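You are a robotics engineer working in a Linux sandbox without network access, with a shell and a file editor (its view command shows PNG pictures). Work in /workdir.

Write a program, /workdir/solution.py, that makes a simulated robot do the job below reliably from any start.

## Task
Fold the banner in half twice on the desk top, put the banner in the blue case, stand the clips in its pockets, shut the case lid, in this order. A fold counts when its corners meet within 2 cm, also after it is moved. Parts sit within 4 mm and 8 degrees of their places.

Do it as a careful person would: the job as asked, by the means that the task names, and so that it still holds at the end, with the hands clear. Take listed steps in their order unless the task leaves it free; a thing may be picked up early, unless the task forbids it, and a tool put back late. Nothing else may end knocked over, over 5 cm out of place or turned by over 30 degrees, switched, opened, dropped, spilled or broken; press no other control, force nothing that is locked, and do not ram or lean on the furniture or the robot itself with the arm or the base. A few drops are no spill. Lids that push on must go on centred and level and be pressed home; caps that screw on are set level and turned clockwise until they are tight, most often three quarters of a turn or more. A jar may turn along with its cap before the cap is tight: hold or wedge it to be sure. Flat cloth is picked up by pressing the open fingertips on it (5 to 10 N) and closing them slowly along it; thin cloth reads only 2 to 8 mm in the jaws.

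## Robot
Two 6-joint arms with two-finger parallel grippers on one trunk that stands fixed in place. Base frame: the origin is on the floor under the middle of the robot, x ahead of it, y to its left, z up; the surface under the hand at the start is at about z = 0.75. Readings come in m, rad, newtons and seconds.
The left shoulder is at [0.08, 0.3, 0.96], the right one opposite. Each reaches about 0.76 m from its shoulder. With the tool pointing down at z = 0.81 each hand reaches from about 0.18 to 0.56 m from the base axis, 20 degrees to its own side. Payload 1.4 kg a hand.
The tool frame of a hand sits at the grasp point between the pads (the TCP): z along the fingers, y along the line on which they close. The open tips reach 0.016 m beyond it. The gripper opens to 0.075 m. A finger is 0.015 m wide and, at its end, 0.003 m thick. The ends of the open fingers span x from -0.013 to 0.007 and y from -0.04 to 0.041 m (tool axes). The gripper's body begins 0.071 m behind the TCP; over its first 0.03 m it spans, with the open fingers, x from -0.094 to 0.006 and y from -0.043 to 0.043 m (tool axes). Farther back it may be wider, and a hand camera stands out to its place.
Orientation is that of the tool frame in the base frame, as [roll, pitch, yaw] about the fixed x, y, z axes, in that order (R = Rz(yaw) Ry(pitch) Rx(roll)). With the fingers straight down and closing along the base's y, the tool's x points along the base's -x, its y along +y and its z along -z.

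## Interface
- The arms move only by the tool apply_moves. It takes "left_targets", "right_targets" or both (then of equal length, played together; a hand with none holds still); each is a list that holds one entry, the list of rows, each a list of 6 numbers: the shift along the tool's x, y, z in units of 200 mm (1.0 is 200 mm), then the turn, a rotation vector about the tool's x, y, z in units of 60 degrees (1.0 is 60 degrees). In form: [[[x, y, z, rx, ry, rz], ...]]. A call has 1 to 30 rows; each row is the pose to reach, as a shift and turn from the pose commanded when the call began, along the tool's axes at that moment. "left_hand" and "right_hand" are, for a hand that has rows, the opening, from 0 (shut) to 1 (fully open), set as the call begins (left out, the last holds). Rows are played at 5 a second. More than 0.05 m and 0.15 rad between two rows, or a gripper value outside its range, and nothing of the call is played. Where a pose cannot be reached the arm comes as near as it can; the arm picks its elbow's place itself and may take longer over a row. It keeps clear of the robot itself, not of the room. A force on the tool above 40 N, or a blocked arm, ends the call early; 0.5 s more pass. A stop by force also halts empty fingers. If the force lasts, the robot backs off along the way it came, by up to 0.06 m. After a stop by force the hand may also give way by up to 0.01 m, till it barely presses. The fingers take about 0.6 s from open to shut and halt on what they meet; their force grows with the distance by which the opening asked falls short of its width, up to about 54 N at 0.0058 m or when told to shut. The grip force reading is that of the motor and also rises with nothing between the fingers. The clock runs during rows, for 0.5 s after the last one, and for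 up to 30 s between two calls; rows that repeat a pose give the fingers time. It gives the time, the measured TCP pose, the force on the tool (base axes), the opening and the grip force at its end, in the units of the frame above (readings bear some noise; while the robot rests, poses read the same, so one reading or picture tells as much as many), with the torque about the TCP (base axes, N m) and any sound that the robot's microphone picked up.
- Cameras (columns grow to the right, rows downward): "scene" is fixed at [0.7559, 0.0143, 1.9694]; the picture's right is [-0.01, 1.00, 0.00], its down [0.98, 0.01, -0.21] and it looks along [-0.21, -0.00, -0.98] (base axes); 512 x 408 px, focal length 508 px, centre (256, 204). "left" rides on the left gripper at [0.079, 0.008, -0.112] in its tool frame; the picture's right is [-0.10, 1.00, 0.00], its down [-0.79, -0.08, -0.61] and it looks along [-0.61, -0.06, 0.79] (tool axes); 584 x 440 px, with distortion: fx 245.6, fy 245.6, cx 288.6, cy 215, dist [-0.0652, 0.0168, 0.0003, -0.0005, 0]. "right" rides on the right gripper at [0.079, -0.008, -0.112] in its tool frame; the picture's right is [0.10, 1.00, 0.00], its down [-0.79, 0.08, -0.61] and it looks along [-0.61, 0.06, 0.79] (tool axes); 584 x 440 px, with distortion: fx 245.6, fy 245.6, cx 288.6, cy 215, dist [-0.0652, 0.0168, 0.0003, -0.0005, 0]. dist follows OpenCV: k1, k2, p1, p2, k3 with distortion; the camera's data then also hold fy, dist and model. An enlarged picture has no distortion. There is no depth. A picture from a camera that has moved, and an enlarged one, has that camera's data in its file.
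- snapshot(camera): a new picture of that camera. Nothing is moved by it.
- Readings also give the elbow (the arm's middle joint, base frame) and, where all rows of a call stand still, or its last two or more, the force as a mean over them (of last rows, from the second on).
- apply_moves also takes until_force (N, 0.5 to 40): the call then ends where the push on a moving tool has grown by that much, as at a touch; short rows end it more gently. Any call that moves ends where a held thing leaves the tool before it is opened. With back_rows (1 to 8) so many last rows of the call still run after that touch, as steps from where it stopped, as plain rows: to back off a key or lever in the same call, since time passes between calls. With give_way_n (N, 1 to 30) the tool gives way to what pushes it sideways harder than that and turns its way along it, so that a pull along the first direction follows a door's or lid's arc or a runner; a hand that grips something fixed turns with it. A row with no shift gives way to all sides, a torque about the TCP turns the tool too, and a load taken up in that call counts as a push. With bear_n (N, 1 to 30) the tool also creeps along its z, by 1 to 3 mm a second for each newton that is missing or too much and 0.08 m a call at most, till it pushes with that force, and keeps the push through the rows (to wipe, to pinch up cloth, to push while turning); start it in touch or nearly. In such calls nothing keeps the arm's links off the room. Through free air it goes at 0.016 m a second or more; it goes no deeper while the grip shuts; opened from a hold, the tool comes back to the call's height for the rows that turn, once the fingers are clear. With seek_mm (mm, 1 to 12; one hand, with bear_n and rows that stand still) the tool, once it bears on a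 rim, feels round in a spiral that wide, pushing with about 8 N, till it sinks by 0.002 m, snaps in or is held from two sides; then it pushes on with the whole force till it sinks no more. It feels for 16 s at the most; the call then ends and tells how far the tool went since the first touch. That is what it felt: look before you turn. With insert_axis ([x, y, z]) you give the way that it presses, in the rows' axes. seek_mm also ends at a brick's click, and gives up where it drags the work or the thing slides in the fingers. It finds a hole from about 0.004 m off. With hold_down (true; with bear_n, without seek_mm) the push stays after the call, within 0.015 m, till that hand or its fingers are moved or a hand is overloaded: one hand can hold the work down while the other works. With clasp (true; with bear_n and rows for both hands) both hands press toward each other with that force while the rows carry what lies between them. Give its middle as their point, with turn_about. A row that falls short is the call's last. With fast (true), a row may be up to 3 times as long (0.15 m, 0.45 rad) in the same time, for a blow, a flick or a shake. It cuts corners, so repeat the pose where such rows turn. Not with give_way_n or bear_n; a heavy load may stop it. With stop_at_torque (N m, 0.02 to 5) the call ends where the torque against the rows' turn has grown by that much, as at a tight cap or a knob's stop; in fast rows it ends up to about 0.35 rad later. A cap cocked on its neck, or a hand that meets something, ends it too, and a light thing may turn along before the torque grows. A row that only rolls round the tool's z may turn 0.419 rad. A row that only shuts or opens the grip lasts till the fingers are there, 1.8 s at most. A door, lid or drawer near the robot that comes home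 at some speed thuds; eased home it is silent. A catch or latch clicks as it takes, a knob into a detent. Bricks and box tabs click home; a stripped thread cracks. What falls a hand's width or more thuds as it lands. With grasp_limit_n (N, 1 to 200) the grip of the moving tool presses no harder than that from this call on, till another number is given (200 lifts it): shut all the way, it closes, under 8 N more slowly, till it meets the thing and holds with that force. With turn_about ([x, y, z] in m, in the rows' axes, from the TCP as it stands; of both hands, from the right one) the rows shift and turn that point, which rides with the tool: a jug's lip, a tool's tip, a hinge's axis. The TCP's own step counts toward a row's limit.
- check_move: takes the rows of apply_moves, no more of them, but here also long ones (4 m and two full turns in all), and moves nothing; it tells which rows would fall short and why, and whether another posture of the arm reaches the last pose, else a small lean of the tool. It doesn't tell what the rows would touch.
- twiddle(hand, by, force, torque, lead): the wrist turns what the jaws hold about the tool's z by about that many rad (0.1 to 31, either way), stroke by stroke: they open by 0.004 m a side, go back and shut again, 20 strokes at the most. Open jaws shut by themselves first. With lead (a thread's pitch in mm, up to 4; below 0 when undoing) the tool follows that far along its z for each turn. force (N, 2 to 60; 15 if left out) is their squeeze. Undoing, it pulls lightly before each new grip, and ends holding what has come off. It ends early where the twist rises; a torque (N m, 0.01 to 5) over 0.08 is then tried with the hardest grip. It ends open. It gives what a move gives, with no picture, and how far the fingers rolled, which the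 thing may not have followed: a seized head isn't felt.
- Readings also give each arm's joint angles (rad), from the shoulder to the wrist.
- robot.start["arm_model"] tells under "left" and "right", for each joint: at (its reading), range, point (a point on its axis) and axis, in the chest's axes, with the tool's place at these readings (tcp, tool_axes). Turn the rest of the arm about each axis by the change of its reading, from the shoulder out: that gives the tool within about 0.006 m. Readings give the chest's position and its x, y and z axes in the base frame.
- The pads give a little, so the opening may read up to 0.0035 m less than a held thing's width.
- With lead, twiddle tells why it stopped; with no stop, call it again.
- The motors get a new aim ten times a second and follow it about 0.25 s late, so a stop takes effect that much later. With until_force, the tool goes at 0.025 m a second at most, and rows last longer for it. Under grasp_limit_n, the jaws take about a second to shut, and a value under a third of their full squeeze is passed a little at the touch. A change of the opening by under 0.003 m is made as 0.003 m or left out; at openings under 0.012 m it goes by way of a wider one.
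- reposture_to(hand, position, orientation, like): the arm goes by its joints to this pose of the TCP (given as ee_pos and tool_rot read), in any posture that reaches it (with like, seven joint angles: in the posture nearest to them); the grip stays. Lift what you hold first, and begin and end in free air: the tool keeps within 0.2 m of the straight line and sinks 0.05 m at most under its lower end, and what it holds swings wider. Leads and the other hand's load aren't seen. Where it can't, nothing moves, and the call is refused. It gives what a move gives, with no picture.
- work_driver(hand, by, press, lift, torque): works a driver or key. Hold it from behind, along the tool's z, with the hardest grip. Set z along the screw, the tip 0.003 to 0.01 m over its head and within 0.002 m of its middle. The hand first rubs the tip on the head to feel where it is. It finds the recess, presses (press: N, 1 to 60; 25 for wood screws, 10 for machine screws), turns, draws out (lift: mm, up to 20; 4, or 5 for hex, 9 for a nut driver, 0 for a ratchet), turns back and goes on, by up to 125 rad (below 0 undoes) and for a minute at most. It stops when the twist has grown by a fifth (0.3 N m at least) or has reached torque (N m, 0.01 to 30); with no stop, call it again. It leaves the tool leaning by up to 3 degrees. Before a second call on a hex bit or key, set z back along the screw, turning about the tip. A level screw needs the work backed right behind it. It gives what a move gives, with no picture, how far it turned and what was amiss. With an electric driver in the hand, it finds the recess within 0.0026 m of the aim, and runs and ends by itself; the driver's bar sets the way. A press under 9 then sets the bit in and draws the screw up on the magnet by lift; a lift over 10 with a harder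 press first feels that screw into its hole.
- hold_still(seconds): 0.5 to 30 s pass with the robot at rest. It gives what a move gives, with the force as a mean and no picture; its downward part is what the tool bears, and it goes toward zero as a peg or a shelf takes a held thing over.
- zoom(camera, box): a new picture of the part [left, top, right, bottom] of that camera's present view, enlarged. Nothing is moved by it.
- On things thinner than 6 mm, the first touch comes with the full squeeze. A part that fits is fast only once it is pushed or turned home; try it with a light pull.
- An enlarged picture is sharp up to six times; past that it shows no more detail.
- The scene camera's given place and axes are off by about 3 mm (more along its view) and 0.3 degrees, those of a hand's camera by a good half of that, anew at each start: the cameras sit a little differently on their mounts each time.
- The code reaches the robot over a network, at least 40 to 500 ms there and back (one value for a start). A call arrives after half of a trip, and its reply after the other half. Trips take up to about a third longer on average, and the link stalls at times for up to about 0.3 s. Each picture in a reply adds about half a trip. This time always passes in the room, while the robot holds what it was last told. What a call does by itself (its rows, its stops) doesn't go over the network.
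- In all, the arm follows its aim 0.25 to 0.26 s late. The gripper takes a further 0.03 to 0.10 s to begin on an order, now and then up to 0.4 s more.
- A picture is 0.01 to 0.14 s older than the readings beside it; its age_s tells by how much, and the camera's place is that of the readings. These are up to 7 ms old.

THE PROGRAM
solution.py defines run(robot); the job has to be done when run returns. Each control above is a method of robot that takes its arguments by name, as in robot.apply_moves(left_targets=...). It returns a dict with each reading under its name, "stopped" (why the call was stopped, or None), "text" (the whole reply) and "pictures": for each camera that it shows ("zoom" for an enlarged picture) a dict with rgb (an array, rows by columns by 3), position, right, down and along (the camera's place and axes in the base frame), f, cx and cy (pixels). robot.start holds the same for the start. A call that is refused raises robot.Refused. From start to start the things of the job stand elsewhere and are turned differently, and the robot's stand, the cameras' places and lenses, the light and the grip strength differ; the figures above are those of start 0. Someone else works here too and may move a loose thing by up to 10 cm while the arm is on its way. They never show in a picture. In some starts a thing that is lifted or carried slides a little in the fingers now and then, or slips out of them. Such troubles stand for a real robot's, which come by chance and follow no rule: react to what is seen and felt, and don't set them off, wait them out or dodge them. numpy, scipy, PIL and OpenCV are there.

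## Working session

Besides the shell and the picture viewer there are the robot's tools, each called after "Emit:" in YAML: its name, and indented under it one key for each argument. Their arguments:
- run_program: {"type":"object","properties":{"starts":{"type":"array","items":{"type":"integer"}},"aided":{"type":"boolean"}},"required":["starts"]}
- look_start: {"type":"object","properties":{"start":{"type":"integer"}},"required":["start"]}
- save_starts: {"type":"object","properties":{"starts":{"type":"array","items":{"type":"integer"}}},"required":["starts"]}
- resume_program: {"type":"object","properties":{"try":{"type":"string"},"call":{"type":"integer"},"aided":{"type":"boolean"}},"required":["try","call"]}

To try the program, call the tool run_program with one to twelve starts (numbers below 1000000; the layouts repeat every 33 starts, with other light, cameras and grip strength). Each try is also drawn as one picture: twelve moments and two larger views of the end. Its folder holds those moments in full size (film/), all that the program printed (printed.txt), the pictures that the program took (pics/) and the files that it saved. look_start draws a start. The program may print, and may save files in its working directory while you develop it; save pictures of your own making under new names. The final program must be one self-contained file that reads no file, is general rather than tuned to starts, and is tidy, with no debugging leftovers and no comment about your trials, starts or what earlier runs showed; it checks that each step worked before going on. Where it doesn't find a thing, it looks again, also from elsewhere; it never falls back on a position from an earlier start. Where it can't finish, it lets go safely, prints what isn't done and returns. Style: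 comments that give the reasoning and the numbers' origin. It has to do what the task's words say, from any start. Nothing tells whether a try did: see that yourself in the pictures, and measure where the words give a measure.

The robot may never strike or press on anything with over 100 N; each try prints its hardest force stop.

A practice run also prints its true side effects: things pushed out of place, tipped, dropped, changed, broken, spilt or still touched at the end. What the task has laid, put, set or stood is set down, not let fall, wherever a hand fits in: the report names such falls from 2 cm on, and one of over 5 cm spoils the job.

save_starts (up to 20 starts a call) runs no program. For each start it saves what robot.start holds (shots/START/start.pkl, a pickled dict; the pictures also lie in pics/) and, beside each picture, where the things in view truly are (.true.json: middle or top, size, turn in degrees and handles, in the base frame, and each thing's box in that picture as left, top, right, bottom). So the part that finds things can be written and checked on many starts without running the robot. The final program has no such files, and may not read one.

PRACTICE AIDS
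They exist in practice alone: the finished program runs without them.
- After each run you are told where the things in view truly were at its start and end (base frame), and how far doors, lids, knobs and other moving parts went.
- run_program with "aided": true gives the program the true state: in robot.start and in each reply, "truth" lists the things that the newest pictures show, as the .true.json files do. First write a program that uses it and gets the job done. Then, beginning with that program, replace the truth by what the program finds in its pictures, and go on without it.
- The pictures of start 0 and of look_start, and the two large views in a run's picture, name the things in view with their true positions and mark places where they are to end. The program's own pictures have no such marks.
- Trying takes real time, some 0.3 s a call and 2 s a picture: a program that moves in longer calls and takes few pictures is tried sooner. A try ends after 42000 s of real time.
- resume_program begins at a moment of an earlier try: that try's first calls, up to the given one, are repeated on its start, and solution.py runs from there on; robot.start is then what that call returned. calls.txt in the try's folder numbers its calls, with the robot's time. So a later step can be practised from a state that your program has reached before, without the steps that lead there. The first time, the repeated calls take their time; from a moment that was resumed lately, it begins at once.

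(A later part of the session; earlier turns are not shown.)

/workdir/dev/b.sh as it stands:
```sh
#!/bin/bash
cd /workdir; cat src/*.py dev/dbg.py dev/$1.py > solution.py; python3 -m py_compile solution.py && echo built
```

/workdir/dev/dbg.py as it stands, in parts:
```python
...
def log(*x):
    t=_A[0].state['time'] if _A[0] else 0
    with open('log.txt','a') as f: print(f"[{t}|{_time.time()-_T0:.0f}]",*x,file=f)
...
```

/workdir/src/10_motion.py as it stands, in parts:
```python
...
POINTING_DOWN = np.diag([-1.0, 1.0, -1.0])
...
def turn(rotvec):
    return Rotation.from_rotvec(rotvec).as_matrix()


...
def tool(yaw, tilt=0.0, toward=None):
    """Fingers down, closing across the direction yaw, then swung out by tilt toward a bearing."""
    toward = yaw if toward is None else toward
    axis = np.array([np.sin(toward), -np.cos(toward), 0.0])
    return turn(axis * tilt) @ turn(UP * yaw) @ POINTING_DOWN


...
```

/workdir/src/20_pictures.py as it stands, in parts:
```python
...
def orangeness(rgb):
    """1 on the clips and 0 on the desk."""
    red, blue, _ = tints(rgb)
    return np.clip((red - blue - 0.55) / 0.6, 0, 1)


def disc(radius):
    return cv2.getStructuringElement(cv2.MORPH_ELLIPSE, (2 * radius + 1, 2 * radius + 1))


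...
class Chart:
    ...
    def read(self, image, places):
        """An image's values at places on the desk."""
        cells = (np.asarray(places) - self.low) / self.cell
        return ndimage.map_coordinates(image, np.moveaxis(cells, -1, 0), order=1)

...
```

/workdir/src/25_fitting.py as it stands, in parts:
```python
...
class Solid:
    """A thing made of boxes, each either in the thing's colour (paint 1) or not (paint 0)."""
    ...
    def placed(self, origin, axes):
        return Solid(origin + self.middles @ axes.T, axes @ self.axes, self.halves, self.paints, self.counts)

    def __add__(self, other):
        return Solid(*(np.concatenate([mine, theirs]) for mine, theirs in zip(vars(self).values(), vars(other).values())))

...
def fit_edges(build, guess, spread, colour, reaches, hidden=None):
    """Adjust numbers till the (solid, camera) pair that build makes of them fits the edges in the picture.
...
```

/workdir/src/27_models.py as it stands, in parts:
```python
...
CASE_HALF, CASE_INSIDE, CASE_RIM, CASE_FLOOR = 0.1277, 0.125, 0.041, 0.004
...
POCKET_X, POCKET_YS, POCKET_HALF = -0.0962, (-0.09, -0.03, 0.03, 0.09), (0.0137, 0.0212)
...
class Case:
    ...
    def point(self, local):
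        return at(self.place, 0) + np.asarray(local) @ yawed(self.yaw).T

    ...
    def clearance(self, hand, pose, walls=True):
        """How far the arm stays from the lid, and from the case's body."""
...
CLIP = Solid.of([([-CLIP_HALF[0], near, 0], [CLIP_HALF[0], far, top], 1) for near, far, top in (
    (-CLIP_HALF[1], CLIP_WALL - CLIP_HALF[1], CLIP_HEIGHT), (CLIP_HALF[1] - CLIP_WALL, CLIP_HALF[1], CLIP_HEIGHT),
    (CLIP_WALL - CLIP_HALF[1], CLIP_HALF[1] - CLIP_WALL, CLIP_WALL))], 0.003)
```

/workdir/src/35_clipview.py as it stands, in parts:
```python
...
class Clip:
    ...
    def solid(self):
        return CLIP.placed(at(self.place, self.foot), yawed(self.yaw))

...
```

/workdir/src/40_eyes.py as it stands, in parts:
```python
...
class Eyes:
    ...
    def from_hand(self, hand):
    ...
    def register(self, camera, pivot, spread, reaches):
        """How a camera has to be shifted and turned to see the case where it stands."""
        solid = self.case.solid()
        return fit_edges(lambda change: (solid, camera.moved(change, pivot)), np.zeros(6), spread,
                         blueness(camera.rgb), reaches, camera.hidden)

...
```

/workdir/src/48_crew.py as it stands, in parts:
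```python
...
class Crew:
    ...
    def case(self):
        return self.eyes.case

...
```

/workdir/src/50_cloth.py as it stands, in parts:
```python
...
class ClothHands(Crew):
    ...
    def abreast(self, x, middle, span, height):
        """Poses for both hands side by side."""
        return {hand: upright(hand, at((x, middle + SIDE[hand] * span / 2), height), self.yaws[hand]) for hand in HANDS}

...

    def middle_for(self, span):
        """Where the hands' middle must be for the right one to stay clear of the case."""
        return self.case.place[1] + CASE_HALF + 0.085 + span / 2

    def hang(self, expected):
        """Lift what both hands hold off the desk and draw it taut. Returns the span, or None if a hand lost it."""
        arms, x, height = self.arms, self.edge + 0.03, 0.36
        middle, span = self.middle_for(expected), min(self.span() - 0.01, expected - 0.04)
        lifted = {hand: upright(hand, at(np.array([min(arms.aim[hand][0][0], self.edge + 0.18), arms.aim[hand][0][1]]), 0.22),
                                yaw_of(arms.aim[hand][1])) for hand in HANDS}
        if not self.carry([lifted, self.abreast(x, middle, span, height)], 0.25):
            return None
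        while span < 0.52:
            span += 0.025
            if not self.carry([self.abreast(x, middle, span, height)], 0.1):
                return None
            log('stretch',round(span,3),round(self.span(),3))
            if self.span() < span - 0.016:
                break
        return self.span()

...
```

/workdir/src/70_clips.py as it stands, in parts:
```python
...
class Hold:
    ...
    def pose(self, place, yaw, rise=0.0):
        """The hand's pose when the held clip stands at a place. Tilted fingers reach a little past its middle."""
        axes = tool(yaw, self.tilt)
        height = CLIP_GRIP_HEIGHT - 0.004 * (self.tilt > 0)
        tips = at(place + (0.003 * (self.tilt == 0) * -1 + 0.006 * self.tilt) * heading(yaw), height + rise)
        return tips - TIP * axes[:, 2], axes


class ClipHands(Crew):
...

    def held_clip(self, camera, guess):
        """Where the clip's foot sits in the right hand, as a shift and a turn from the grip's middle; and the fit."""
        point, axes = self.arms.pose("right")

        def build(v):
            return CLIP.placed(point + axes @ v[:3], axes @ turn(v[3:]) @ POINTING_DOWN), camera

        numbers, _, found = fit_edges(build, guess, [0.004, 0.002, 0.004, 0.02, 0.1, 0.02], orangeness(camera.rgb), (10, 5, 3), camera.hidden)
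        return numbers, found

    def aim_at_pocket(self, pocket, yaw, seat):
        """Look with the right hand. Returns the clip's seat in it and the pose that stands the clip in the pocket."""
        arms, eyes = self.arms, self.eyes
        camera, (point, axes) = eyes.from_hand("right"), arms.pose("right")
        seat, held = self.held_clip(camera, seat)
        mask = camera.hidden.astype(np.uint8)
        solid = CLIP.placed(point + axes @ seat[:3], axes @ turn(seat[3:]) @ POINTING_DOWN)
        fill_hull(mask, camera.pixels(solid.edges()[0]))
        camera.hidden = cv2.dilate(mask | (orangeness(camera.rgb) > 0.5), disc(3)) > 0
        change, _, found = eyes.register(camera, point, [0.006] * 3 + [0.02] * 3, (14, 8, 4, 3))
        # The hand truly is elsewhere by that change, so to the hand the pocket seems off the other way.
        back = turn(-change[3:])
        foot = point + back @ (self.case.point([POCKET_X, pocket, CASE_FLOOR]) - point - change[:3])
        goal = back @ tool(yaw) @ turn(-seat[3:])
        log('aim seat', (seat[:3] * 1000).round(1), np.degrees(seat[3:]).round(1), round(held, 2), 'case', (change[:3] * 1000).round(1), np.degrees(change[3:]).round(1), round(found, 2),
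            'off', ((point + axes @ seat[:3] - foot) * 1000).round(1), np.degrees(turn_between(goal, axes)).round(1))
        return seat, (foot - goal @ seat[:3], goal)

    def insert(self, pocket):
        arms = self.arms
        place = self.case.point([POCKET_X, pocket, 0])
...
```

```bash
cd /workdir; python3 - <<'P'
s=open('src/50_cloth.py').read()
old=s[s.index("    def middle_for"):s.index("    def hang(")]
new='''    def middle_for(self, span):
        """Where the hands' middle must be for the right one to stay clear of case and lid, even at the far end."""
        for aside in np.arange(0.08, 0.16, 0.01):
            middle = self.case.place[1] + CASE_HALF + aside + span / 2
            if self.case.clearance("right", self.abreast(self.edge + 0.3, middle, span, 0.03)["right"]) > 0.015:
                break
        return middle

'''
s=s.replace(old,new)
open('src/50_cloth.py','w').write(s)
P
dev/b.sh e9; (python3 dev/mock.py 14 2>&1 | cut -c1-220 | tail -n +11 | head -64 > /tmp/m1.txt) & (python3 dev/mock.py 16 2>&1 | cut -c1-200 | grep -E "MOCK|TIGHT|Error|line|true" | head -30 > /tmp/m4.txt) ; wait; cat /tmp/m1.txt /tmp/m4.txt
```

```text
built
[22.5|9] clips [(array([0.756, 0.298]), 137, np.float64(0.96)), (array([0.502, 0.303]), 79, np.float64(1.0)), (array([0.529, 0.367]), 83, np.float64(1.0)), (array([0.324, 0.388]), 59, np.float64(0.9))]
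[22.5|9]   true [([0.529, 0.367, 0.75], -95, 0), ([0.502, 0.303, 0.75], 79, 0), ([0.756, 0.298, 0.75], 137, 0), ([0.323, 0.388, 0.75], 60, 0)]
[25.0|9] sight l [-1.  0.] 60 foot 0.0 1.0
[27.6|9] pick l [0.323 0.388] yaw 60 tilt 0.0 twist 0.0 off [0.2 0.  1.7]
[28.5|9] gap 0.024
[34.1|9] put l [0.31  0.035] off [ 0.9 -1.  -0.9] [0, 0, 0]
[42.9|10] sight r [ 1. -1.] 59 foot -1.1 1.0
[45.7|10] pick r [0.311 0.034] yaw 59 tilt 0 twist 3.1 off [0.1 0.1 2.5]
[46.6|10] gap 0.024
[50.5|11] aim seat [-2.6 -0.1 34.5] [0.4 0.6 0.1] 1.0 case [-0.1 -0.1 -0. ] [ 0.1 -0.   0. ] 0.99 off [ 1.1 -2.8 50.4] [0.6 0.1 0.1]
[52.9|14] aim seat [-3.  -0.1 35. ] [ 0.3 -0.5  0.1] 1.0 case [-0.1  0.1  0.3] [-0.1  0.1 -0. ] 0.99 off [-0.1 -0.3 24.9] [-1.3  0.1 -0. ]
[54.2|16] aim seat [-2.8 -0.1 34.7] [ 0.4 -0.   0.2] 1.0 case [-0.1  0.  -0.1] [-0.1 -0.1  0. ] 1.0 off [ 0.2  0.1 13.9] [ 0.5 -0.1 -0.1]
[56.8|18] aim seat [-8.1 -0.  35.6] [  0.1 -13.9  -0. ] 0.66 case [-0.1 -0.  -0.1] [ 0.  0. -0.] 1.0 off [-0.  -5.3 -5.8] [-13.7  -0.3   0.2]
[56.8|18] high -6.7 [0, 0, 0]
[61.1|18] clips [(array([0.756, 0.298]), 137, np.float64(0.96)), (array([0.502, 0.303]), 79, np.float64(1.0)), (array([0.529, 0.367]), 83, np.float64(1.0))]
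[61.1|18]   true [([0.529, 0.367, 0.75], -95, 0), ([0.502, 0.303, 0.75], 79, 0), ([0.756, 0.298, 0.75], 137, 0), ([0.3386, -0.4047, 0.7496], 90, 0)]
[63.8|18] sight l [-0.  0.] 79 foot -0.2 1.0
[66.6|18] pick l [0.502 0.303] yaw 79 tilt 0.0 twist 0.0 off [ 0.2 -0.2  2.7]
[67.5|18] gap 0.024
[72.9|18] put l [0.31  0.035] off [ 0.9 -1.  -0.9] [0, 0, 0]
[81.7|19] sight r [ 1. -1.] 59 foot -0.6 1.0
[84.5|19] pick r [0.311 0.033] yaw 59 tilt 0 twist 3.1 off [0.2 0.1 2.5]
[85.4|19] gap 0.024
[89.3|21] aim seat [-2.8  0.  34.7] [ 0.2  0.3 -0.1] 0.97 case [-0.1  0.1  0.1] [-0.  0. -0.] 1.0 off [ 1.3 -2.5 50.3] [ 0.3 -0.1  0.3]
[91.7|22] aim seat [-2.7 -0.2 34.6] [0.6 0.4 0.2] 0.86 case [-0.1 -0.   0. ] [-0.  0.  0.] 1.0 off [-0.2 -0.1 25. ] [ 0.1  0.4 -0.3]
[94.8|23] aim seat [-2.9 -0.1 34.8] [0.5 0.4 0.2] 0.92 case [-0.1 -0.  -0.2] [ 0.  -0.1  0. ] 1.0 off [ 0.1 -0.1 13.6] [ 0.  -0.2  0.1]
[97.4|25] aim seat [-10.6   1.   34. ] [ -2.1 -22.8   0.4] 0.74 case [-0.1 -0.  -0.1] [ 0. -0.  0.] 1.0 off [ 1.  -7.6 -4.1] [-23.2  -2.7  -0.2]
[97.4|25] high -5.6 [0, 0, 0]
[102.1|26] clips [(array([0.756, 0.298]), 137, np.float64(0.96)), (array([0.529, 0.367]), 83, np.float64(1.0))]
[102.1|26]   true [([0.529, 0.367, 0.75], -95, 0), ([0.3386, -0.3447, 0.7495], 90, 0), ([0.756, 0.298, 0.75], 137, 0), ([0.3386, -0.4047, 0.7496], 90, 0)]
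[104.8|26] sight l [-0.  0.] 85 foot -0.2 1.0
[107.6|26] pick l [0.529 0.367] yaw 85 tilt 0.0 twist 0.0 off [ 0.2 -0.3  2.9]
[108.5|26] gap 0.024
[113.7|26] put l [0.31  0.035] off [ 0.9 -1.  -0.9] [0, 0, 0]
[122.5|26] sight r [ 1. -2.] 59 foot -0.7 1.0
[125.3|26] pick r [0.311 0.033] yaw 59 tilt 0 twist 3.1 off [0.1 0.1 2.5]
[126.2|26] gap 0.024
[128.7|28] aim seat [-2.6 -0.1 34.4] [ 0.5  0.5 -0. ] 1.0 case [-0.1  0.1 -0.1] [ 0. -0. -0.] 1.0 off [ 1.4  3.  50.4] [-0.5 -0.8 -0.1]
[131.1|29] aim seat [-2.8 -0.  34.7] [0.3 0.3 0. ] 1.0 case [0.1 0.2 0.1] [-0.1 -0.   0. ] 1.0 off [ 0.   0.2 24.9] [ 0.1  0.2 -0.1]
[132.4|30] aim seat [-2.8  0.  34.8] [0.3 0.3 0. ] 1.0 case [-0.1 -0.  -0.1] [ 0.2  0.  -0. ] 1.0 off [-0.2  0.3 13.6] [ 0.4 -0.  -0.1]
[135.0|32] aim seat [-8.3  0.5 29.8] [ -0.9 -20.5   0.3] 0.7 case [0. 0. 0.] [ 0.  -0.  -0.1] 0.99 off [-0.3  5.4  0.2] [20.7  1.2 -0.3]
[135.0|32] high -0.9 [0, 0, 0]
[140.9|32] clips [(array([0.756, 0.298]), 137, np.float64(0.96))]
[140.9|32]   true [([0.339, -0.2853, 0.7494], 90, 0), ([0.3386, -0.3447, 0.7495], 90, 0), ([0.756, 0.298, 0.75], 137, 0), ([0.3386, -0.4047, 0.7496], 90, 0)]
[144.4|33] sight l [-0.  0.] 137 foot -0.0 1.0
[147.2|33] pick l [0.756 0.298] yaw -14 tilt 0.9 twist 3.1 off [0.2 0.  4. ]
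[148.1|33] gap 0.024
[151.2|33] MOCK low left 0.757
[152.3|33] put l [0.31  0.035] off [ 1.8 -0.7 -1.2] [0, 0, 0]
[152.3|33] MOCK low left 0.757
[161.3|33] sight r [ 2. -1.] 82 foot -1.3 1.0
[163.8|33] sight r [-0.  0.] 82 foot -1.6 1.0
[166.6|33] pick r [0.312 0.034] yaw 82 tilt 0 twist 0.0 off [0.  0.2 2.5]
[167.5|33] gap 0.024
[170.0|35] aim seat [-2.4  0.1 34.3] [-0.1  1.  -0. ] 1.0 case [-0.1  0.3 -0.2] [-0.2 -0.1  0. ] 1.0 off [ 0.9  3.6 50.4] [-1.  -0.3 -0. ]
[172.4|36] aim seat [-3.1  0.2 35.1] [-0.4 -0.9 -0. ] 1.0 case [-0.2  0.1 -0.3] [ 0.1 -0.1 -0. ] 1.0 off [-0.2  0.8 24.1] [ 2.2  0.3 -0.1]
[173.9|37] aim seat [-2.8  0.2 34.6] [-0.4 -0.4 -0. ] 1.0 case [ 0.  -0.1  0.1] [ 0.2 -0.1 -0.1] 1.0 off [ 0.2 -0.4 14.8] [-0.3  0.1  0. ]
[176.5|38] aim seat [-8.4  0.2 35.3] [ -0.5 -15.   -0. ] 0.67 case [-0.  0.  0.] [-0.  0.  0.] 1.0 off [-0.1  5.6 -5.8] [14.3  0.1  0.2]
[176.5|38] high -6.7 [0, 0, 0]
[182.2|39]   true [([0.339, -0.2853, 0.7494], 90, 0), ([0.3386, -0.3447, 0.7495], 90, 0), ([0.3388, -0.2252, 0.7494], 90, 0), ([0.3386, -0.4047, 0.7496], 90, 0)]
[182.2|39] checkpoint clips 140
[184.7|39] MOCK near lid right -0.001 [ 0.62  -0.316  1.073]
[184.7|39] MOCK near lid right -0.012 [ 0.63  -0.316  1.063]
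[184.7|39] MOCK near lid right -0.012 [ 0.63  -0.316  1.063]
[22.3|9]   true [([0.374, 0.218, 0.75], 79, 0), ([0.294, 0.238, 0.75], 21, 0), ([0.278, 0.095, 0.75], -92, 0), ([0.437, 0.115, 0.75], 17, 0)]
[65.6|18]   true [([0.374, 0.218, 0.75], 79, 0), ([0.3387, -0.6048, 0.7495], 90, 0), ([0.278, 0.095, 0.75], -92, 0), ([0.437, 0.115, 0.75], 17, 0)]
[105.4|24]   true [([0.374, 0.218, 0.75], 79, 0), ([0.3387, -0.6048, 0.7495], 90, 0), ([0.3394, -0.5449, 0.7503], 90, 0), ([0.437, 0.115, 0.75], 17, 0)]
[145.6|29]   true [([0.3394, -0.485, 0.7504], -90, 0), ([0.3387, -0.6048, 0.7495], 90, 0), ([0.3394, -0.5449, 0.7503], 90, 0), ([0.437, 0.115, 0.75], 17, 0)]
[187.1|35]   true [([0.3394, -0.485, 0.7504], -90, 0), ([0.3387, -0.6048, 0.7495], 90, 0), ([0.3394, -0.5449, 0.7503], 90, 0), ([0.3401, -0.4257, 0.75], 90, 0)]
[189.6|35] MOCK near lid right -0.0 [ 0.618 -0.516  1.071]
[189.6|35] MOCK near lid right -0.012 [ 0.63  -0.516  1.063]
[189.6|35] MOCK near lid right -0.012 [ 0.63  -0.516  1.063]
[220.7|38]   true [([0.3394, -0.485, 0.7504], -90, 0), ([0.3387, -0.6048, 0.7495], 90, 0), ([0.3394, -0.5449, 0.7503], 90, 0), ([0.3401, -0.4257, 0.75], 90, 0)]
```

```bash
cd /workdir; python3 - <<'P'
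s=open('src/25_fitting.py').read()
s=s.replace('''    def __add__(self, other):''','''    def as_screen(self):
        """This solid as something that only hides others."""
        return Solid(self.middles, self.axes, self.halves, 0 * self.paints, 0 * self.counts)

    def __add__(self, other):''')
open('src/25_fitting.py','w').write(s)
s=open('src/70_clips.py').read()
old=s[s.index("    def held_clip"):s.index("        log('aim seat'")]
new='''    def aim_at_pocket(self, pocket, yaw, seat):
        """Look with the right hand. Returns the clip's seat in it and the pose that stands the clip in the pocket.

        The seat is the shift of the clip's foot from the TCP and its turn, in the tool's axes. Case and clip are
        measured in the same picture, so the errors of arm and camera drop out.
        """
        arms, eyes = self.arms, self.eyes
        camera, (point, axes) = eyes.from_hand("right"), arms.pose("right")
        colour, gripper = orangeness(camera.rgb), camera.hidden
        camera.hidden = gripper | (cv2.dilate((colour > 0.5).astype(np.uint8), disc(4)) > 0)
        change, _, found = eyes.register(camera, point, [0.006] * 3 + [0.02] * 3, (14, 8, 4, 3))
        # The hand truly is elsewhere by that change, so to the hand the case seems off the other way.
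        back = turn(-change[3:])
        shift = point - back @ (point + change[:3])
        screen = self.case.solid().placed(shift, back).as_screen()
        seat, _, held = fit_edges(lambda v: (CLIP.placed(point + axes @ v[:3], axes @ turn(v[3:]) @ POINTING_DOWN) + screen, camera),
                                  seat, [0.003, 0.001, 0.003, 0.01, 0.03, 0.01], colour, (10, 5, 3), gripper)
        foot = shift + back @ self.case.point([POCKET_X, pocket, CASE_FLOOR])
        goal = back @ tool(yaw) @ turn(-seat[3:])
'''
s=s.replace(old,new)
open('src/70_clips.py','w').write(s)
P
dev/b.sh e9; python3 dev/mock.py 22 2>&1 | cut -c1-220 | tail -n +11 | grep -E "aim|high|Error|line" | head -12
```

```text
built
[51.1|5] aim seat [-2.7  0.1 34.6] [-0.1  0.2 -0.1] 1.0 case [-0.1  0.   0. ] [0. 0. 0.] 1.0 off [ 1.3 -2.2 50.5] [ 0.3 -0.4  0.3]
[53.5|5] aim seat [-2.8  0.1 34.8] [-0.1 -0.2 -0.2] 1.0 case [-0.1  0.2  0.1] [-0.2  0.1 -0. ] 1.0 off [-0.  -0.1 24.9] [-0.6 -0.   0. ]
[56.6|6] aim seat [-2.8  0.1 34.7] [-0.2 -0.1 -0.2] 1.0 case [-0.2  0.2  0.1] [ 0.  0. -0.] 1.0 off [-0.   0.2 14.1] [ 0.3 -0.1 -0. ]
[59.2|7] aim seat [-3.3  0.1 35. ] [-0.  -0.4 -0.1] 0.98 case [-0.1  0.1  0. ] [-0.1  0.  -0. ] 1.0 off [-0.1 -1.1 -5.2] [-0.3  0.1 -0. ]
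[59.2|7] high -5.2 [0, 0, 0]
[90.1|8] aim seat [-2.5 -0.1 34.3] [0.3 0.2 0.2] 1.0 case [0. 0. 0.] [-0.  0.  0.] 0.98 off [ 1.2  3.6 50.8] [-0.1 -0.5 -0.2]
[92.5|8] aim seat [-2.6 -0.  34.5] [0.2 0.2 0.1] 1.0 case [ 0.   0.1 -0. ] [-0. -0.  0.] 0.99 off [-0.   0.1 24.7] [0.1 0.1 0. ]
[93.8|9] aim seat [-2.8  0.  34.7] [0.2 0.1 0.1] 1.0 case [0.2 0.1 0.2] [-0.1  0.   0. ] 1.0 off [-0.   0.2 14. ] [0.1 0.1 0.1]
[96.4|10] aim seat [-3.   0.1 34.7] [0. 0. 0.] 1.0 case [ 0.   0.1 -0.1] [ 0.  0. -0.] 1.0 off [-0.2  0.5 -5.4] [0.3 0.2 0.1]
[96.4|10] high -5.4 [0, 0, 0]
[128.1|11] aim seat [-2.7 -0.1 34.6] [ 0.2  0.3 -0.1] 1.0 case [ 0.   0.1 -0. ] [ 0.  0. -0.] 1.0 off [ 0.9  4.  50.6] [-0.1 -0.5  0. ]
[130.5|11] aim seat [-2.8  0.  34.7] [ 0.1  0.2 -0.1] 1.0 case [0.2 0.1 0.1] [-0.1  0.  -0. ] 1.0 off [ 0.1  0.1 25. ] [-0.   0.1  0. ]
```

Emit:
run_program:
  starts: [2,7,13,15,17,27,4,24,0,14,16,22]
  aided: true

```text
start 2: the program ran to its end; ended at 192 s after 92 calls; force stops 0; side effects: none; picture: runs/013_start2/film.png
truly, at the start (base frame, m): banner middle [0.403, 0.177, 0.772], its own corners [[0.264, 0.204, 0.766], [0.35, 0.17, 0.751], [0.477, 0.211, 0.751], [0.357, 0.166, 0.805]], 22% lying open; desk top top [0.485, 0.06, 0.75], turned -90.0 degrees; banner case top [0.416, -0.265, 0.754], turned -90.0 degrees; orange banner clip middle [0.333, 0.458, 0.765], turned 155.0 degrees; orange banner clip middle [0.248, 0.49, 0.765], turned 132.0 degrees; orange banner clip middle [0.393, 0.419, 0.765], turned -73.0 degrees; orange banner clip middle [0.65, 0.471, 0.765], turned 80.0 degrees; case lid middle [0.551, -0.265, 0.924], turned to 105.0 degrees (shut 0.0, open 105.0); blue case middle [0.385, -0.265, 0.772], turned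 -90.0 degrees; sheet of paper middle [0.37, 0.872, 0.75], its own corners [[0.483, 1.015, 0.75], [0.273, 1.026, 0.75], [0.257, 0.729, 0.75], [0.467, 0.718, 0.75]], 100% lying open; sheet of paper middle [0.455, 0.903, 0.751], its own corners [[0.61, 0.809, 0.75], [0.596, 1.018, 0.75], [0.3, 0.997, 0.751], [0.314, 0.788, 0.751]], 100% lying open
truly, at the end (base frame, m): banner middle [0.462, 0.132, 0.759], its own corners [[0.511, -0.069, 0.751], [0.457, 0.17, 0.764], [0.258, 0.198, 0.751], [0.515, 0.295, 0.761]], 44% lying open; desk top top [0.485, 0.06, 0.75], turned -90.0 degrees; banner case top [0.416, -0.265, 0.754], turned -90.0 degrees; orange banner clip middle [0.333, 0.458, 0.765], turned 155.0 degrees; orange banner clip middle [0.248, 0.49, 0.765], turned 132.0 degrees; orange banner clip middle [0.393, 0.419, 0.765], turned -73.0 degrees; orange banner clip middle [0.65, 0.471, 0.765], turned 80.0 degrees; case lid middle [0.551, -0.265, 0.924], turned to 105.0 degrees (shut 0.0, open 105.0); blue case middle [0.385, -0.265, 0.772], turned -90.0 degrees; place card middle [0.3, -0.79, 0.751], turned -85.0 degrees
truly, parts that move: case lid turns from 0 (shut) to 105 (open) degrees: 105 at the start, 105 to 105 on the way, 105 at the end; right cable flap turns from 0 (shut) to 100 (open) degrees: -0 at the start, -0 to -0 on the way, -0 at the end

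start 7: the program ran to its end; ended at 180 s after 97 calls; force stops 0; side effects: none; picture: runs/013_start7/film.png
truly, at the start (base frame, m): banner middle [0.59, 0.12, 0.768], its own corners [[0.455, 0.172, 0.764], [0.521, 0.113, 0.752], [0.703, 0.124, 0.751], [0.7, 0.203, 0.751]], 29% lying open; desk top top [0.535, 0.01, 0.75], turned -90.0 degrees; banner case top [0.466, -0.315, 0.754], turned -90.0 degrees; orange banner clip middle [0.304, 0.394, 0.765], turned 3.0 degrees; orange banner clip middle [0.606, 0.417, 0.765], turned -67.0 degrees; orange banner clip middle [0.298, 0.315, 0.765], turned -77.0 degrees; orange banner clip middle [0.426, 0.386, 0.765], turned 152.0 degrees; case lid middle [0.601, -0.315, 0.924], turned to 105.0 degrees (shut 0.0, open 105.0); blue case middle [0.435, -0.315, 0.772], turned -90.0 degrees
truly, at the end (base frame, m): banner middle [0.471, 0.074, 0.752], its own corners [[0.307, -0.115, 0.751], [0.588, -0.121, 0.759], [0.587, 0.258, 0.777], [0.382, 0.267, 0.771]], 88% lying open; desk top top [0.535, 0.01, 0.75], turned -90.0 degrees; banner case top [0.466, -0.315, 0.754], turned -90.0 degrees; orange banner clip middle [0.304, 0.394, 0.765], turned 3.0 degrees; orange banner clip middle [0.606, 0.417, 0.765], turned -67.0 degrees; orange banner clip middle [0.298, 0.315, 0.765], turned -77.0 degrees; orange banner clip middle [0.426, 0.386, 0.765], turned 152.0 degrees; case lid middle [0.601, -0.315, 0.924], turned to 105.0 degrees (shut 0.0, open 105.0); blue case middle [0.435, -0.315, 0.772], turned -90.0 degrees
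truly, parts that move: case lid turns from 0 (shut) to 105 (open) degrees: 105 at the start, 105 to 105 on the way, 105 at the end; right cable flap turns from 0 (shut) to 100 (open) degrees: -0 at the start, -0 to -0 on the way, -0 at the end

start 13: the program ran to its end; ended at 135 s after 74 calls; force stops 0; side effects: none; picture: runs/013_start13/film.png
truly, at the start (base frame, m): banner middle [0.577, 0.269, 0.772], its own corners [[0.463, 0.358, 0.768], [0.511, 0.295, 0.751], [0.641, 0.271, 0.751], [0.55, 0.27, 0.801]], 23% lying open; desk top top [0.535, 0.21, 0.75], turned -90.0 degrees; banner case top [0.466, -0.115, 0.754], turned -90.0 degrees; orange banner clip middle [0.415, 0.672, 0.765], turned 101.0 degrees; orange banner clip middle [0.465, 0.528, 0.765], turned 62.0 degrees; orange banner clip middle [0.305, 0.642, 0.765], turned 136.0 degrees; orange banner clip middle [0.424, 0.595, 0.765], turned -1.0 degrees; case lid middle [0.601, -0.115, 0.924], turned to 105.0 degrees (shut 0.0, open 105.0); blue case middle [0.435, -0.115, 0.772], turned -90.0 degrees; place card middle [0.35, -0.64, 0.751], turned -85.0 degrees
truly, at the end (base frame, m): banner middle [0.385, 0.404, 0.762], its own corners [[0.335, 0.613, 0.751], [0.351, 0.466, 0.751], [0.461, 0.217, 0.751], [0.383, 0.348, 0.76]], 41% lying open; desk top top [0.535, 0.21, 0.75], turned -90.0 degrees; banner case top [0.466, -0.115, 0.754], turned -90.0 degrees; orange banner clip middle [0.415, 0.672, 0.765], turned 101.0 degrees; orange banner clip middle [0.469, 0.517, 0.765], turned 57.0 degrees; orange banner clip middle [0.305, 0.642, 0.765], turned 136.0 degrees; orange banner clip middle [0.424, 0.595, 0.765], turned -1.0 degrees; case lid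 middle [0.601, -0.115, 0.924], turned to 105.0 degrees (shut 0.0, open 105.0); place card middle [0.35, -0.64, 0.751], turned -85.0 degrees
truly, parts that move: case lid turns from 0 (shut) to 105 (open) degrees: 105 at the start, 105 to 105 on the way, 105 at the end; right cable flap turns from 0 (shut) to 100 (open) degrees: -0 at the start, -0 to -0 on the way, -0 at the end

start 15: the program ran to its end; ended at 132 s after 73 calls; force stops 0; side effects: banner is still touched; picture: runs/013_start15/film.png
truly, at the start (base frame, m): banner middle [0.528, 0.272, 0.769], its own corners [[0.409, 0.361, 0.765], [0.458, 0.282, 0.752], [0.611, 0.252, 0.751], [0.631, 0.302, 0.751]], 26% lying open; desk top top [0.535, 0.16, 0.75], turned -90.0 degrees; banner case top [0.466, -0.165, 0.754], turned -90.0 degrees; orange banner clip middle [0.519, 0.491, 0.765], turned -46.0 degrees; orange banner clip middle [0.35, 0.499, 0.765], turned 120.0 degrees; orange banner clip middle [0.652, 0.567, 0.765], turned -68.0 degrees; orange banner clip middle [0.354, 0.616, 0.765], turned 48.0 degrees; case lid middle [0.601, -0.165, 0.924], turned to 105.0 degrees (shut 0.0, open 105.0); blue case middle [0.435, -0.165, 0.772], turned -90.0 degrees; place card middle [0.35, -0.69, 0.751], turned -85.0 degrees; sheet of paper middle [0.42, 0.972, 0.75], its own corners [[0.533, 1.115, 0.75], [0.323, 1.126, 0.75], [0.307, 0.829, 0.75], [0.517, 0.818, 0.75]], 100% lying open
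truly, at the end (base frame, m): banner middle [0.484, 0.234, 0.754], its own corners [[0.402, 0.453, 0.751], [0.573, 0.403, 0.751], [0.515, 0.036, 0.752], [0.349, 0.071, 0.763]], 73% lying open; desk top top [0.535, 0.16, 0.75], turned -90.0 degrees; banner case top [0.466, -0.165, 0.754], turned -90.0 degrees; orange banner clip middle [0.519, 0.491, 0.765], turned -46.0 degrees; orange banner clip middle [0.321, 0.49, 0.765], turned 59.0 degrees; orange banner clip middle [0.652, 0.567, 0.765], turned -68.0 degrees; orange banner clip middle [0.354, 0.616, 0.765], turned 48.0 degrees; case lid middle [0.601, -0.165, 0.924], turned to 105.0 degrees (shut 0.0, open 105.0); blue case middle [0.435, -0.165, 0.772], turned -90.0 degrees; right cable flap middle [0.842, 0.401, 0.752], turned to -0.0 degrees (shut 0.0, open 100.0)
truly, parts that move: case lid turns from 0 (shut) to 105 (open) degrees: 105 at the start, 105 to 105 on the way, 105 at the end; right cable flap turns from 0 (shut) to 100 (open) degrees: -0 at the start, -0 to -0 on the way, -0 at the end

start 17: the program ran to its end; ended at 176 s after 94 calls; force stops 0; side effects: none; picture: runs/013_start17/film.png
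truly, at the start (base frame, m): banner middle [0.473, -0.062, 0.767], its own corners [[0.359, 0.042, 0.765], [0.396, -0.042, 0.752], [0.55, -0.094, 0.751], [0.605, 0.002, 0.751]], 32% lying open; desk top top [0.535, -0.19, 0.75], turned -90.0 degrees; banner case top [0.466, -0.515, 0.754], turned -90.0 degrees; orange banner clip middle [0.312, 0.105, 0.765], turned 25.0 degrees; orange banner clip middle [0.349, 0.289, 0.765], turned 149.0 degrees; orange banner clip middle [0.544, 0.289, 0.765], turned 135.0 degrees; orange banner clip middle [0.513, 0.181, 0.765], turned 71.0 degrees; case lid middle [0.601, -0.515, 0.924], turned to 105.0 degrees (shut 0.0, open 105.0); blue case middle [0.435, -0.515, 0.772], turned -90.0 degrees; sheet of paper middle [0.42, 0.622, 0.75], its own corners [[0.533, 0.765, 0.75], [0.323, 0.776, 0.75], [0.307, 0.479, 0.75], [0.517, 0.468, 0.75]], 100% lying open; sheet of paper middle [0.505, 0.653, 0.751], its own corners [[0.66, 0.559, 0.75], [0.646, 0.768, 0.75], [0.35, 0.747, 0.751], [0.364, 0.538, 0.751]], 100% lying open; wipes canister middle [0.795, 0.492, 0.963], turned 57.0 degrees
truly, at the end (base frame, m): banner middle [0.484, -0.141, 0.758], its own corners [[0.397, -0.096, 0.751], [0.594, -0.031, 0.751], [0.602, -0.316, 0.761], [0.361, -0.256, 0.752]], 59% lying open; desk top top [0.535, -0.19, 0.75], turned -90.0 degrees; banner case top [0.466, -0.515, 0.754], turned -90.0 degrees; orange banner clip middle [0.312, 0.105, 0.765], turned 25.0 degrees; orange banner clip middle [0.349, 0.289, 0.765], turned 149.0 degrees; orange banner clip middle [0.544, 0.289, 0.765], turned 135.0 degrees; orange banner clip middle [0.513, 0.181, 0.765], turned 71.0 degrees; case lid middle [0.601, -0.515, 0.924], turned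 to 105.0 degrees (shut 0.0, open 105.0); blue case middle [0.435, -0.515, 0.772], turned -90.0 degrees; sheet of paper middle [0.42, 0.622, 0.75], its own corners [[0.533, 0.765, 0.75], [0.323, 0.776, 0.75], [0.307, 0.479, 0.75], [0.517, 0.468, 0.75]], 100% lying open; sheet of paper middle [0.505, 0.653, 0.751], its own corners [[0.66, 0.559, 0.75], [0.646, 0.768, 0.75], [0.35, 0.747, 0.751], [0.364, 0.538, 0.751]], 100% lying open
truly, parts that move: case lid turns from 0 (shut) to 105 (open) degrees: 105 at the start, 105 to 105 on the way, 105 at the end; right cable flap turns from 0 (shut) to 100 (open) degrees: -0 at the start, -0 to -0 on the way, -0 at the end

start 27: the program ran to its end; ended at 161 s after 91 calls; force stops 1, the hardest at 40 N; side effects: none; picture: runs/013_start27/film.png
truly, at the start (base frame, m): banner middle [0.563, 0.274, 0.77], its own corners [[0.438, 0.376, 0.759], [0.487, 0.284, 0.751], [0.655, 0.285, 0.751], [0.553, 0.265, 0.789]], 27% lying open; desk top top [0.535, 0.11, 0.75], turned -90.0 degrees; banner case top [0.466, -0.215, 0.754], turned -90.0 degrees; orange banner clip middle [0.49, 0.479, 0.765], turned 125.0 degrees; orange banner clip middle [0.493, 0.385, 0.765], turned 171.0 degrees; orange banner clip middle [0.493, 0.564, 0.765], turned 92.0 degrees; orange banner clip middle [0.571, 0.589, 0.765], turned -45.0 degrees; case lid middle [0.601, -0.215, 0.924], turned to 105.0 degrees (shut 0.0, open 105.0); blue case middle [0.435, -0.215, 0.772], turned -90.0 degrees; sheet of paper middle [0.42, 0.922, 0.75], its own corners [[0.533, 1.065, 0.75], [0.323, 1.076, 0.75], [0.307, 0.779, 0.75], [0.517, 0.768, 0.75]], 100% lying open
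truly, at the end (base frame, m): banner middle [0.482, 0.163, 0.757], its own corners [[0.543, 0.286, 0.785], [0.472, 0.324, 0.751], [0.309, 0.001, 0.751], [0.534, 0.002, 0.751]], 64% lying open; desk top top [0.535, 0.11, 0.75], turned -90.0 degrees; banner case top [0.466, -0.215, 0.754], turned -90.0 degrees; orange banner clip middle [0.49, 0.48, 0.765], turned 124.0 degrees; orange banner clip middle [0.497, 0.444, 0.765], turned -156.0 degrees; orange banner clip middle [0.493, 0.564, 0.765], turned 92.0 degrees; orange banner clip middle [0.571, 0.589, 0.765], turned -45.0 degrees; case lid middle [0.601, -0.215, 0.924], turned to 105.0 degrees (shut 0.0, open 105.0); place card middle [0.35, -0.74, 0.751], turned -85.0 degrees
truly, parts that move: case lid turns from 0 (shut) to 105 (open) degrees: 105 at the start, 105 to 105 on the way, 105 at the end; right cable flap turns from 0 (shut) to 100 (open) degrees: -0 at the start, -0 to -0 on the way, -0 at the end

start 4: the program ran to its end; ended at 51 s after 42 calls; force stops 0; side effects: none; picture: runs/013_start4/film.png
truly, at the start (base frame, m): banner middle [0.518, 0.002, 0.77], its own corners [[0.384, 0.037, 0.776], [0.457, -0.007, 0.75], [0.636, -0.019, 0.751], [0.621, 0.103, 0.752]], 25% lying open; desk top top [0.585, -0.14, 0.75], turned -90.0 degrees; banner case top [0.516, -0.465, 0.754], turned -90.0 degrees; orange banner clip middle [0.538, 0.104, 0.765], turned 60.0 degrees; orange banner clip middle [0.405, 0.137, 0.765], turned 7.0 degrees; orange banner clip middle [0.371, 0.272, 0.765], turned 7.0 degrees; orange banner clip middle [0.447, 0.213, 0.765], turned -106.0 degrees; case lid middle [0.651, -0.465, 0.924], turned to 105.0 degrees (shut 0.0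, open 105.0); blue case middle [0.485, -0.465, 0.772], turned -90.0 degrees; sheet of paper middle [0.47, 0.672, 0.75], its own corners [[0.583, 0.815, 0.75], [0.373, 0.826, 0.75], [0.357, 0.529, 0.75], [0.567, 0.518, 0.75]], 100% lying open; sheet of paper middle [0.555, 0.703, 0.751], its own corners [[0.71, 0.609, 0.75], [0.696, 0.818, 0.75], [0.4, 0.797, 0.751], [0.414, 0.588, 0.751]], 100% lying open
truly, at the end (base frame, m): banner middle [0.518, 0.002, 0.77], its own corners [[0.384, 0.037, 0.776], [0.457, -0.007, 0.75], [0.636, -0.019, 0.751], [0.621, 0.103, 0.752]], 25% lying open; desk top top [0.585, -0.14, 0.75], turned -90.0 degrees; banner case top [0.516, -0.465, 0.754], turned -90.0 degrees; orange banner clip middle [0.538, 0.104, 0.765], turned 60.0 degrees; orange banner clip middle [0.405, 0.137, 0.765], turned 7.0 degrees; orange banner clip middle [0.371, 0.272, 0.765], turned 7.0 degrees; orange banner clip middle [0.447, 0.213, 0.765], turned -106.0 degrees; case lid middle [0.483, -0.465, 0.797], turned to -0.0 degrees (shut 0.0, open 105.0); blue case middle [0.485, -0.465, 0.772], turned -90.0 degrees; sheet of paper middle [0.47, 0.672, 0.75], its own corners [[0.583, 0.815, 0.75], [0.373, 0.826, 0.75], [0.357, 0.529, 0.75], [0.567, 0.518, 0.75]], 100% lying open
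truly, parts that move: case lid turns from 0 (shut) to 105 (open) degrees: 105 at the start, -0 to 105 on the way, -0 at the end

start 24: the program ran to its end; ended at 56 s after 46 calls; force stops 1, the hardest at 44 N; side effects: none; picture: runs/013_start24/film.png
truly, at the start (base frame, m): banner middle [0.439, 0.193, 0.768], its own corners [[0.354, 0.311, 0.776], [0.39, 0.231, 0.752], [0.498, 0.137, 0.751], [0.498, 0.192, 0.751]], 26% lying open; desk top top [0.485, 0.16, 0.75], turned -90.0 degrees; banner case top [0.416, -0.165, 0.754], turned -90.0 degrees; orange banner clip middle [0.589, 0.512, 0.765], turned 33.0 degrees; orange banner clip middle [0.233, 0.399, 0.765], turned -40.0 degrees; orange banner clip middle [0.422, 0.415, 0.765], turned -89.0 degrees; orange banner clip middle [0.348, 0.501, 0.765], turned 169.0 degrees; case lid middle [0.551, -0.165, 0.924], turned to 105.0 degrees (shut 0.0, open 105.0); blue case middle [0.385, -0.165, 0.772], turned -90.0 degrees; place card middle [0.3, -0.69, 0.751], turned -85.0 degrees; right cable flap middle [0.792, 0.401, 0.752], turned to -0.0 degrees (shut 0.0, open 100.0)
truly, at the end (base frame, m): banner middle [0.439, 0.193, 0.768], its own corners [[0.354, 0.311, 0.776], [0.39, 0.231, 0.752], [0.498, 0.137, 0.751], [0.498, 0.192, 0.751]], 26% lying open; desk top top [0.485, 0.16, 0.75], turned -90.0 degrees; banner case top [0.416, -0.165, 0.754], turned -90.0 degrees; orange banner clip middle [0.589, 0.512, 0.765], turned 33.0 degrees; orange banner clip middle [0.233, 0.399, 0.765], turned -40.0 degrees; orange banner clip middle [0.422, 0.415, 0.765], turned -89.0 degrees; orange banner clip middle [0.348, 0.501, 0.765], turned 169.0 degrees; case lid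 middle [0.383, -0.165, 0.797], turned to -0.0 degrees (shut 0.0, open 105.0); place card middle [0.3, -0.69, 0.751], turned -85.0 degrees
truly, parts that move: case lid turns from 0 (shut) to 105 (open) degrees: 105 at the start, -0 to 105 on the way, -0 at the end; right cable flap turns from 0 (shut) to 100 (open) degrees: -0 at the start, -0 to -0 on the way, -0 at the end

start 0: the program ran to its end; ended at 362 s after 213 calls; force stops 0; side effects: banner clip0 on the floor; picture: runs/013_start0/film.png
truly, at the start (base frame, m): banner middle [0.558, 0.104, 0.769], its own corners [[0.41, 0.13, 0.774], [0.492, 0.093, 0.751], [0.665, 0.091, 0.751], [0.648, 0.201, 0.751]], 28% lying open; desk top top [0.535, 0.01, 0.75], turned -90.0 degrees; banner case top [0.466, -0.315, 0.754], turned -90.0 degrees; orange banner clip middle [0.506, 0.49, 0.765], turned -175.0 degrees; orange banner clip middle [0.563, 0.251, 0.765], turned 34.0 degrees; orange banner clip middle [0.606, 0.327, 0.765], turned -106.0 degrees; orange banner clip middle [0.433, 0.323, 0.765], turned -97.0 degrees; case lid middle [0.601, -0.315, 0.924], turned to 105.0 degrees (shut 0.0, open 105.0); blue case middle [0.435, -0.315, 0.772], turned -90.0 degrees
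truly, at the end (base frame, m): banner middle [0.558, 0.104, 0.769], its own corners [[0.41, 0.13, 0.774], [0.492, 0.093, 0.751], [0.665, 0.091, 0.751], [0.648, 0.201, 0.751]], 28% lying open; desk top top [0.535, 0.01, 0.75], turned -90.0 degrees; banner case top [0.466, -0.315, 0.754], turned -90.0 degrees; orange banner clip middle [0.257, -0.655, 0.015], turned 68.0 degrees; orange banner clip middle [0.339, -0.288, 0.774], turned -90.0 degrees; orange banner clip middle [0.333, -0.235, 0.779], turned 88.0 degrees; orange banner clip middle [0.339, -0.405, 0.769], turned -90.0 degrees; case lid middle [0.566, -0.315, 0.929], turned to 89.5 degrees (shut 0.0, open 105.0); blue case middle [0.435, -0.314, 0.772], turned -90.0 degrees
truly, parts that move: case lid turns from 0 (shut) to 105 (open) degrees: 105 at the start, 89.5 to 105 on the way, 89.5 at the end; right cable flap turns from 0 (shut) to 100 (open) degrees: -0 at the start, -0 to -0 on the way, -0 at the end

start 14: the program ran to its end; ended at 242 s after 169 calls; force stops 2, the hardest at 41 N; side effects: none; picture: runs/013_start14/film.png
truly, at the start (base frame, m): banner middle [0.557, 0.117, 0.768], its own corners [[0.434, 0.213, 0.751], [0.495, 0.12, 0.752], [0.625, 0.118, 0.751], [0.6, 0.123, 0.793]], 25% lying open; desk top top [0.535, 0.01, 0.75], turned -90.0 degrees; banner case top [0.466, -0.315, 0.754], turned -90.0 degrees; orange banner clip middle [0.529, 0.367, 0.765], turned -95.0 degrees; orange banner clip middle [0.502, 0.303, 0.765], turned 79.0 degrees; orange banner clip middle [0.756, 0.298, 0.765], turned 137.0 degrees; orange banner clip middle [0.323, 0.388, 0.765], turned 60.0 degrees; case lid middle [0.601, -0.315, 0.924], turned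 to 105.0 degrees (shut 0.0, open 105.0); blue case middle [0.435, -0.315, 0.772], turned -90.0 degrees; sheet of paper middle [0.42, 0.822, 0.75], its own corners [[0.533, 0.965, 0.75], [0.323, 0.976, 0.75], [0.307, 0.679, 0.75], [0.517, 0.668, 0.75]], 100% lying open; sheet of paper middle [0.505, 0.853, 0.751], its own corners [[0.66, 0.759, 0.75], [0.646, 0.968, 0.75], [0.35, 0.947, 0.751], [0.364, 0.738, 0.751]], 100% lying open
truly, at the end (base frame, m): banner middle [0.557, 0.117, 0.768], its own corners [[0.434, 0.213, 0.751], [0.495, 0.12, 0.752], [0.625, 0.118, 0.751], [0.6, 0.123, 0.793]], 25% lying open; desk top top [0.535, 0.01, 0.75], turned -90.0 degrees; banner case top [0.466, -0.316, 0.754], turned -90.0 degrees; orange banner clip middle [0.34, -0.286, 0.778], turned 94.0 degrees; orange banner clip middle [0.338, -0.346, 0.774], turned 90.0 degrees; orange banner clip middle [0.756, 0.298, 0.765], turned 137.0 degrees; orange banner clip middle [0.339, -0.404, 0.773], turned 90.0 degrees; case lid middle [0.55, -0.316, 0.928], turned to 82.3 degrees (shut 0.0, open 105.0); blue case middle [0.436, -0.315, 0.772], turned -90.0 degrees
truly, parts that move: case lid turns from 0 (shut) to 105 (open) degrees: 105 at the start, 82.3 to 105 on the way, 82.3 at the end; right cable flap turns from 0 (shut) to 100 (open) degrees: -0 at the start, -0 to -0 on the way, -0 at the end

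start 16: the program ran to its end; ended at 298 s after 196 calls; force stops 1, the hardest at 42 N; side effects: none; picture: runs/013_start16/film.png
truly, at the start (base frame, m): banner middle [0.549, -0.15, 0.768], its own corners [[0.43, -0.039, 0.76], [0.481, -0.119, 0.752], [0.619, -0.169, 0.751], [0.628, -0.154, 0.779]], 30% lying open; desk top top [0.535, -0.19, 0.75], turned -90.0 degrees; banner case top [0.466, -0.515, 0.754], turned -90.0 degrees; orange banner clip middle [0.374, 0.218, 0.765], turned 79.0 degrees; orange banner clip middle [0.294, 0.238, 0.765], turned 21.0 degrees; orange banner clip middle [0.278, 0.095, 0.765], turned -92.0 degrees; orange banner clip middle [0.437, 0.115, 0.765], turned 17.0 degrees; case lid middle [0.601, -0.515, 0.924], turned to 105.0 degrees (shut 0.0, open 105.0); blue case middle [0.435, -0.515, 0.772], turned -90.0 degrees; sheet of paper middle [0.42, 0.622, 0.75], its own corners [[0.533, 0.765, 0.75], [0.323, 0.776, 0.75], [0.307, 0.479, 0.75], [0.517, 0.468, 0.75]], 100% lying open; sheet of paper middle [0.505, 0.653, 0.751], its own corners [[0.66, 0.559, 0.75], [0.646, 0.768, 0.75], [0.35, 0.747, 0.751], [0.364, 0.538, 0.751]], 100% lying open; wipes canister middle [0.795, 0.492, 0.963], turned 57.0 degrees
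truly, at the end (base frame, m): banner middle [0.549, -0.15, 0.768], its own corners [[0.43, -0.039, 0.76], [0.481, -0.119, 0.752], [0.619, -0.169, 0.751], [0.628, -0.154, 0.779]], 30% lying open; desk top top [0.535, -0.19, 0.75], turned -90.0 degrees; banner case top [0.466, -0.515, 0.754], turned -90.0 degrees; orange banner clip middle [0.34, -0.484, 0.769], turned -90.0 degrees; orange banner clip middle [0.338, -0.6, 0.774], turned 91.0 degrees; orange banner clip middle [0.339, -0.539, 0.775], turned 90.0 degrees; orange banner clip middle [0.341, -0.415, 0.779], turned 92.0 degrees; case lid middle [0.601, -0.515, 0.924], turned to 105.0 degrees (shut 0.0, open 105.0); blue case middle [0.435, -0.515, 0.772], turned -90.0 degrees; sheet of paper middle [0.42, 0.622, 0.75], its own corners [[0.533, 0.765, 0.75], [0.323, 0.776, 0.75], [0.307, 0.479, 0.75], [0.517, 0.468, 0.75]], 100% lying open
truly, parts that move: case lid turns from 0 (shut) to 105 (open) degrees: 105 at the start, 105 to 105 on the way, 105 at the end; right cable flap turns from 0 (shut) to 100 (open) degrees: -0 at the start, -0 to -0 on the way, -0 at the end

start 22: the program ran to its end; ended at 287 s after 182 calls; force stops 0; side effects: none; picture: runs/013_start22/film.png
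truly, at the start (base frame, m): banner middle [0.576, 0.241, 0.776], its own corners [[0.449, 0.252, 0.764], [0.527, 0.222, 0.751], [0.679, 0.235, 0.751], [0.529, 0.251, 0.796]], 20% lying open; desk top top [0.585, 0.11, 0.75], turned -90.0 degrees; banner case top [0.516, -0.215, 0.754], turned -90.0 degrees; orange banner clip middle [0.548, 0.368, 0.765], turned -28.0 degrees; orange banner clip middle [0.51, 0.431, 0.765], turned 24.0 degrees; orange banner clip middle [0.391, 0.423, 0.765], turned 112.0 degrees; orange banner clip middle [0.683, 0.386, 0.765], turned 155.0 degrees; case lid middle [0.651, -0.215, 0.924], turned to 105.0 degrees (shut 0.0, open 105.0); blue case middle [0.485, -0.215, 0.772], turned -90.0 degrees; sheet of paper middle [0.47, 0.922, 0.75], its own corners [[0.583, 1.065, 0.75], [0.373, 1.076, 0.75], [0.357, 0.779, 0.75], [0.567, 0.768, 0.75]], 100% lying open
truly, at the end (base frame, m): banner middle [0.576, 0.24, 0.776], its own corners [[0.449, 0.238, 0.762], [0.527, 0.222, 0.751], [0.679, 0.235, 0.751], [0.53, 0.245, 0.795]], 20% lying open; desk top top [0.585, 0.11, 0.75], turned -90.0 degrees; banner case top [0.517, -0.215, 0.754], turned -90.0 degrees; orange banner clip middle [0.364, 0.01, 0.765], turned -90.0 degrees; orange banner clip middle [0.39, -0.245, 0.769], turned -89.0 degrees; orange banner clip middle [0.388, -0.302, 0.779], turned -88.0 degrees; orange banner clip middle [0.683, 0.386, 0.765], turned 155.0 degrees; case lid middle [0.484, -0.215, 0.797], turned to -0.0 degrees (shut 0.0, open 105.0); place card middle [0.4, -0.74, 0.751], turned -85.0 degrees
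truly, parts that move: case lid turns from 0 (shut) to 105 (open) degrees: 105 at the start, -0 to 105 on the way, -0 at the end; right cable flap turns from 0 (shut) to 100 (open) degrees: -0 at the start, -0 to -0 on the way, -0 at the end
```

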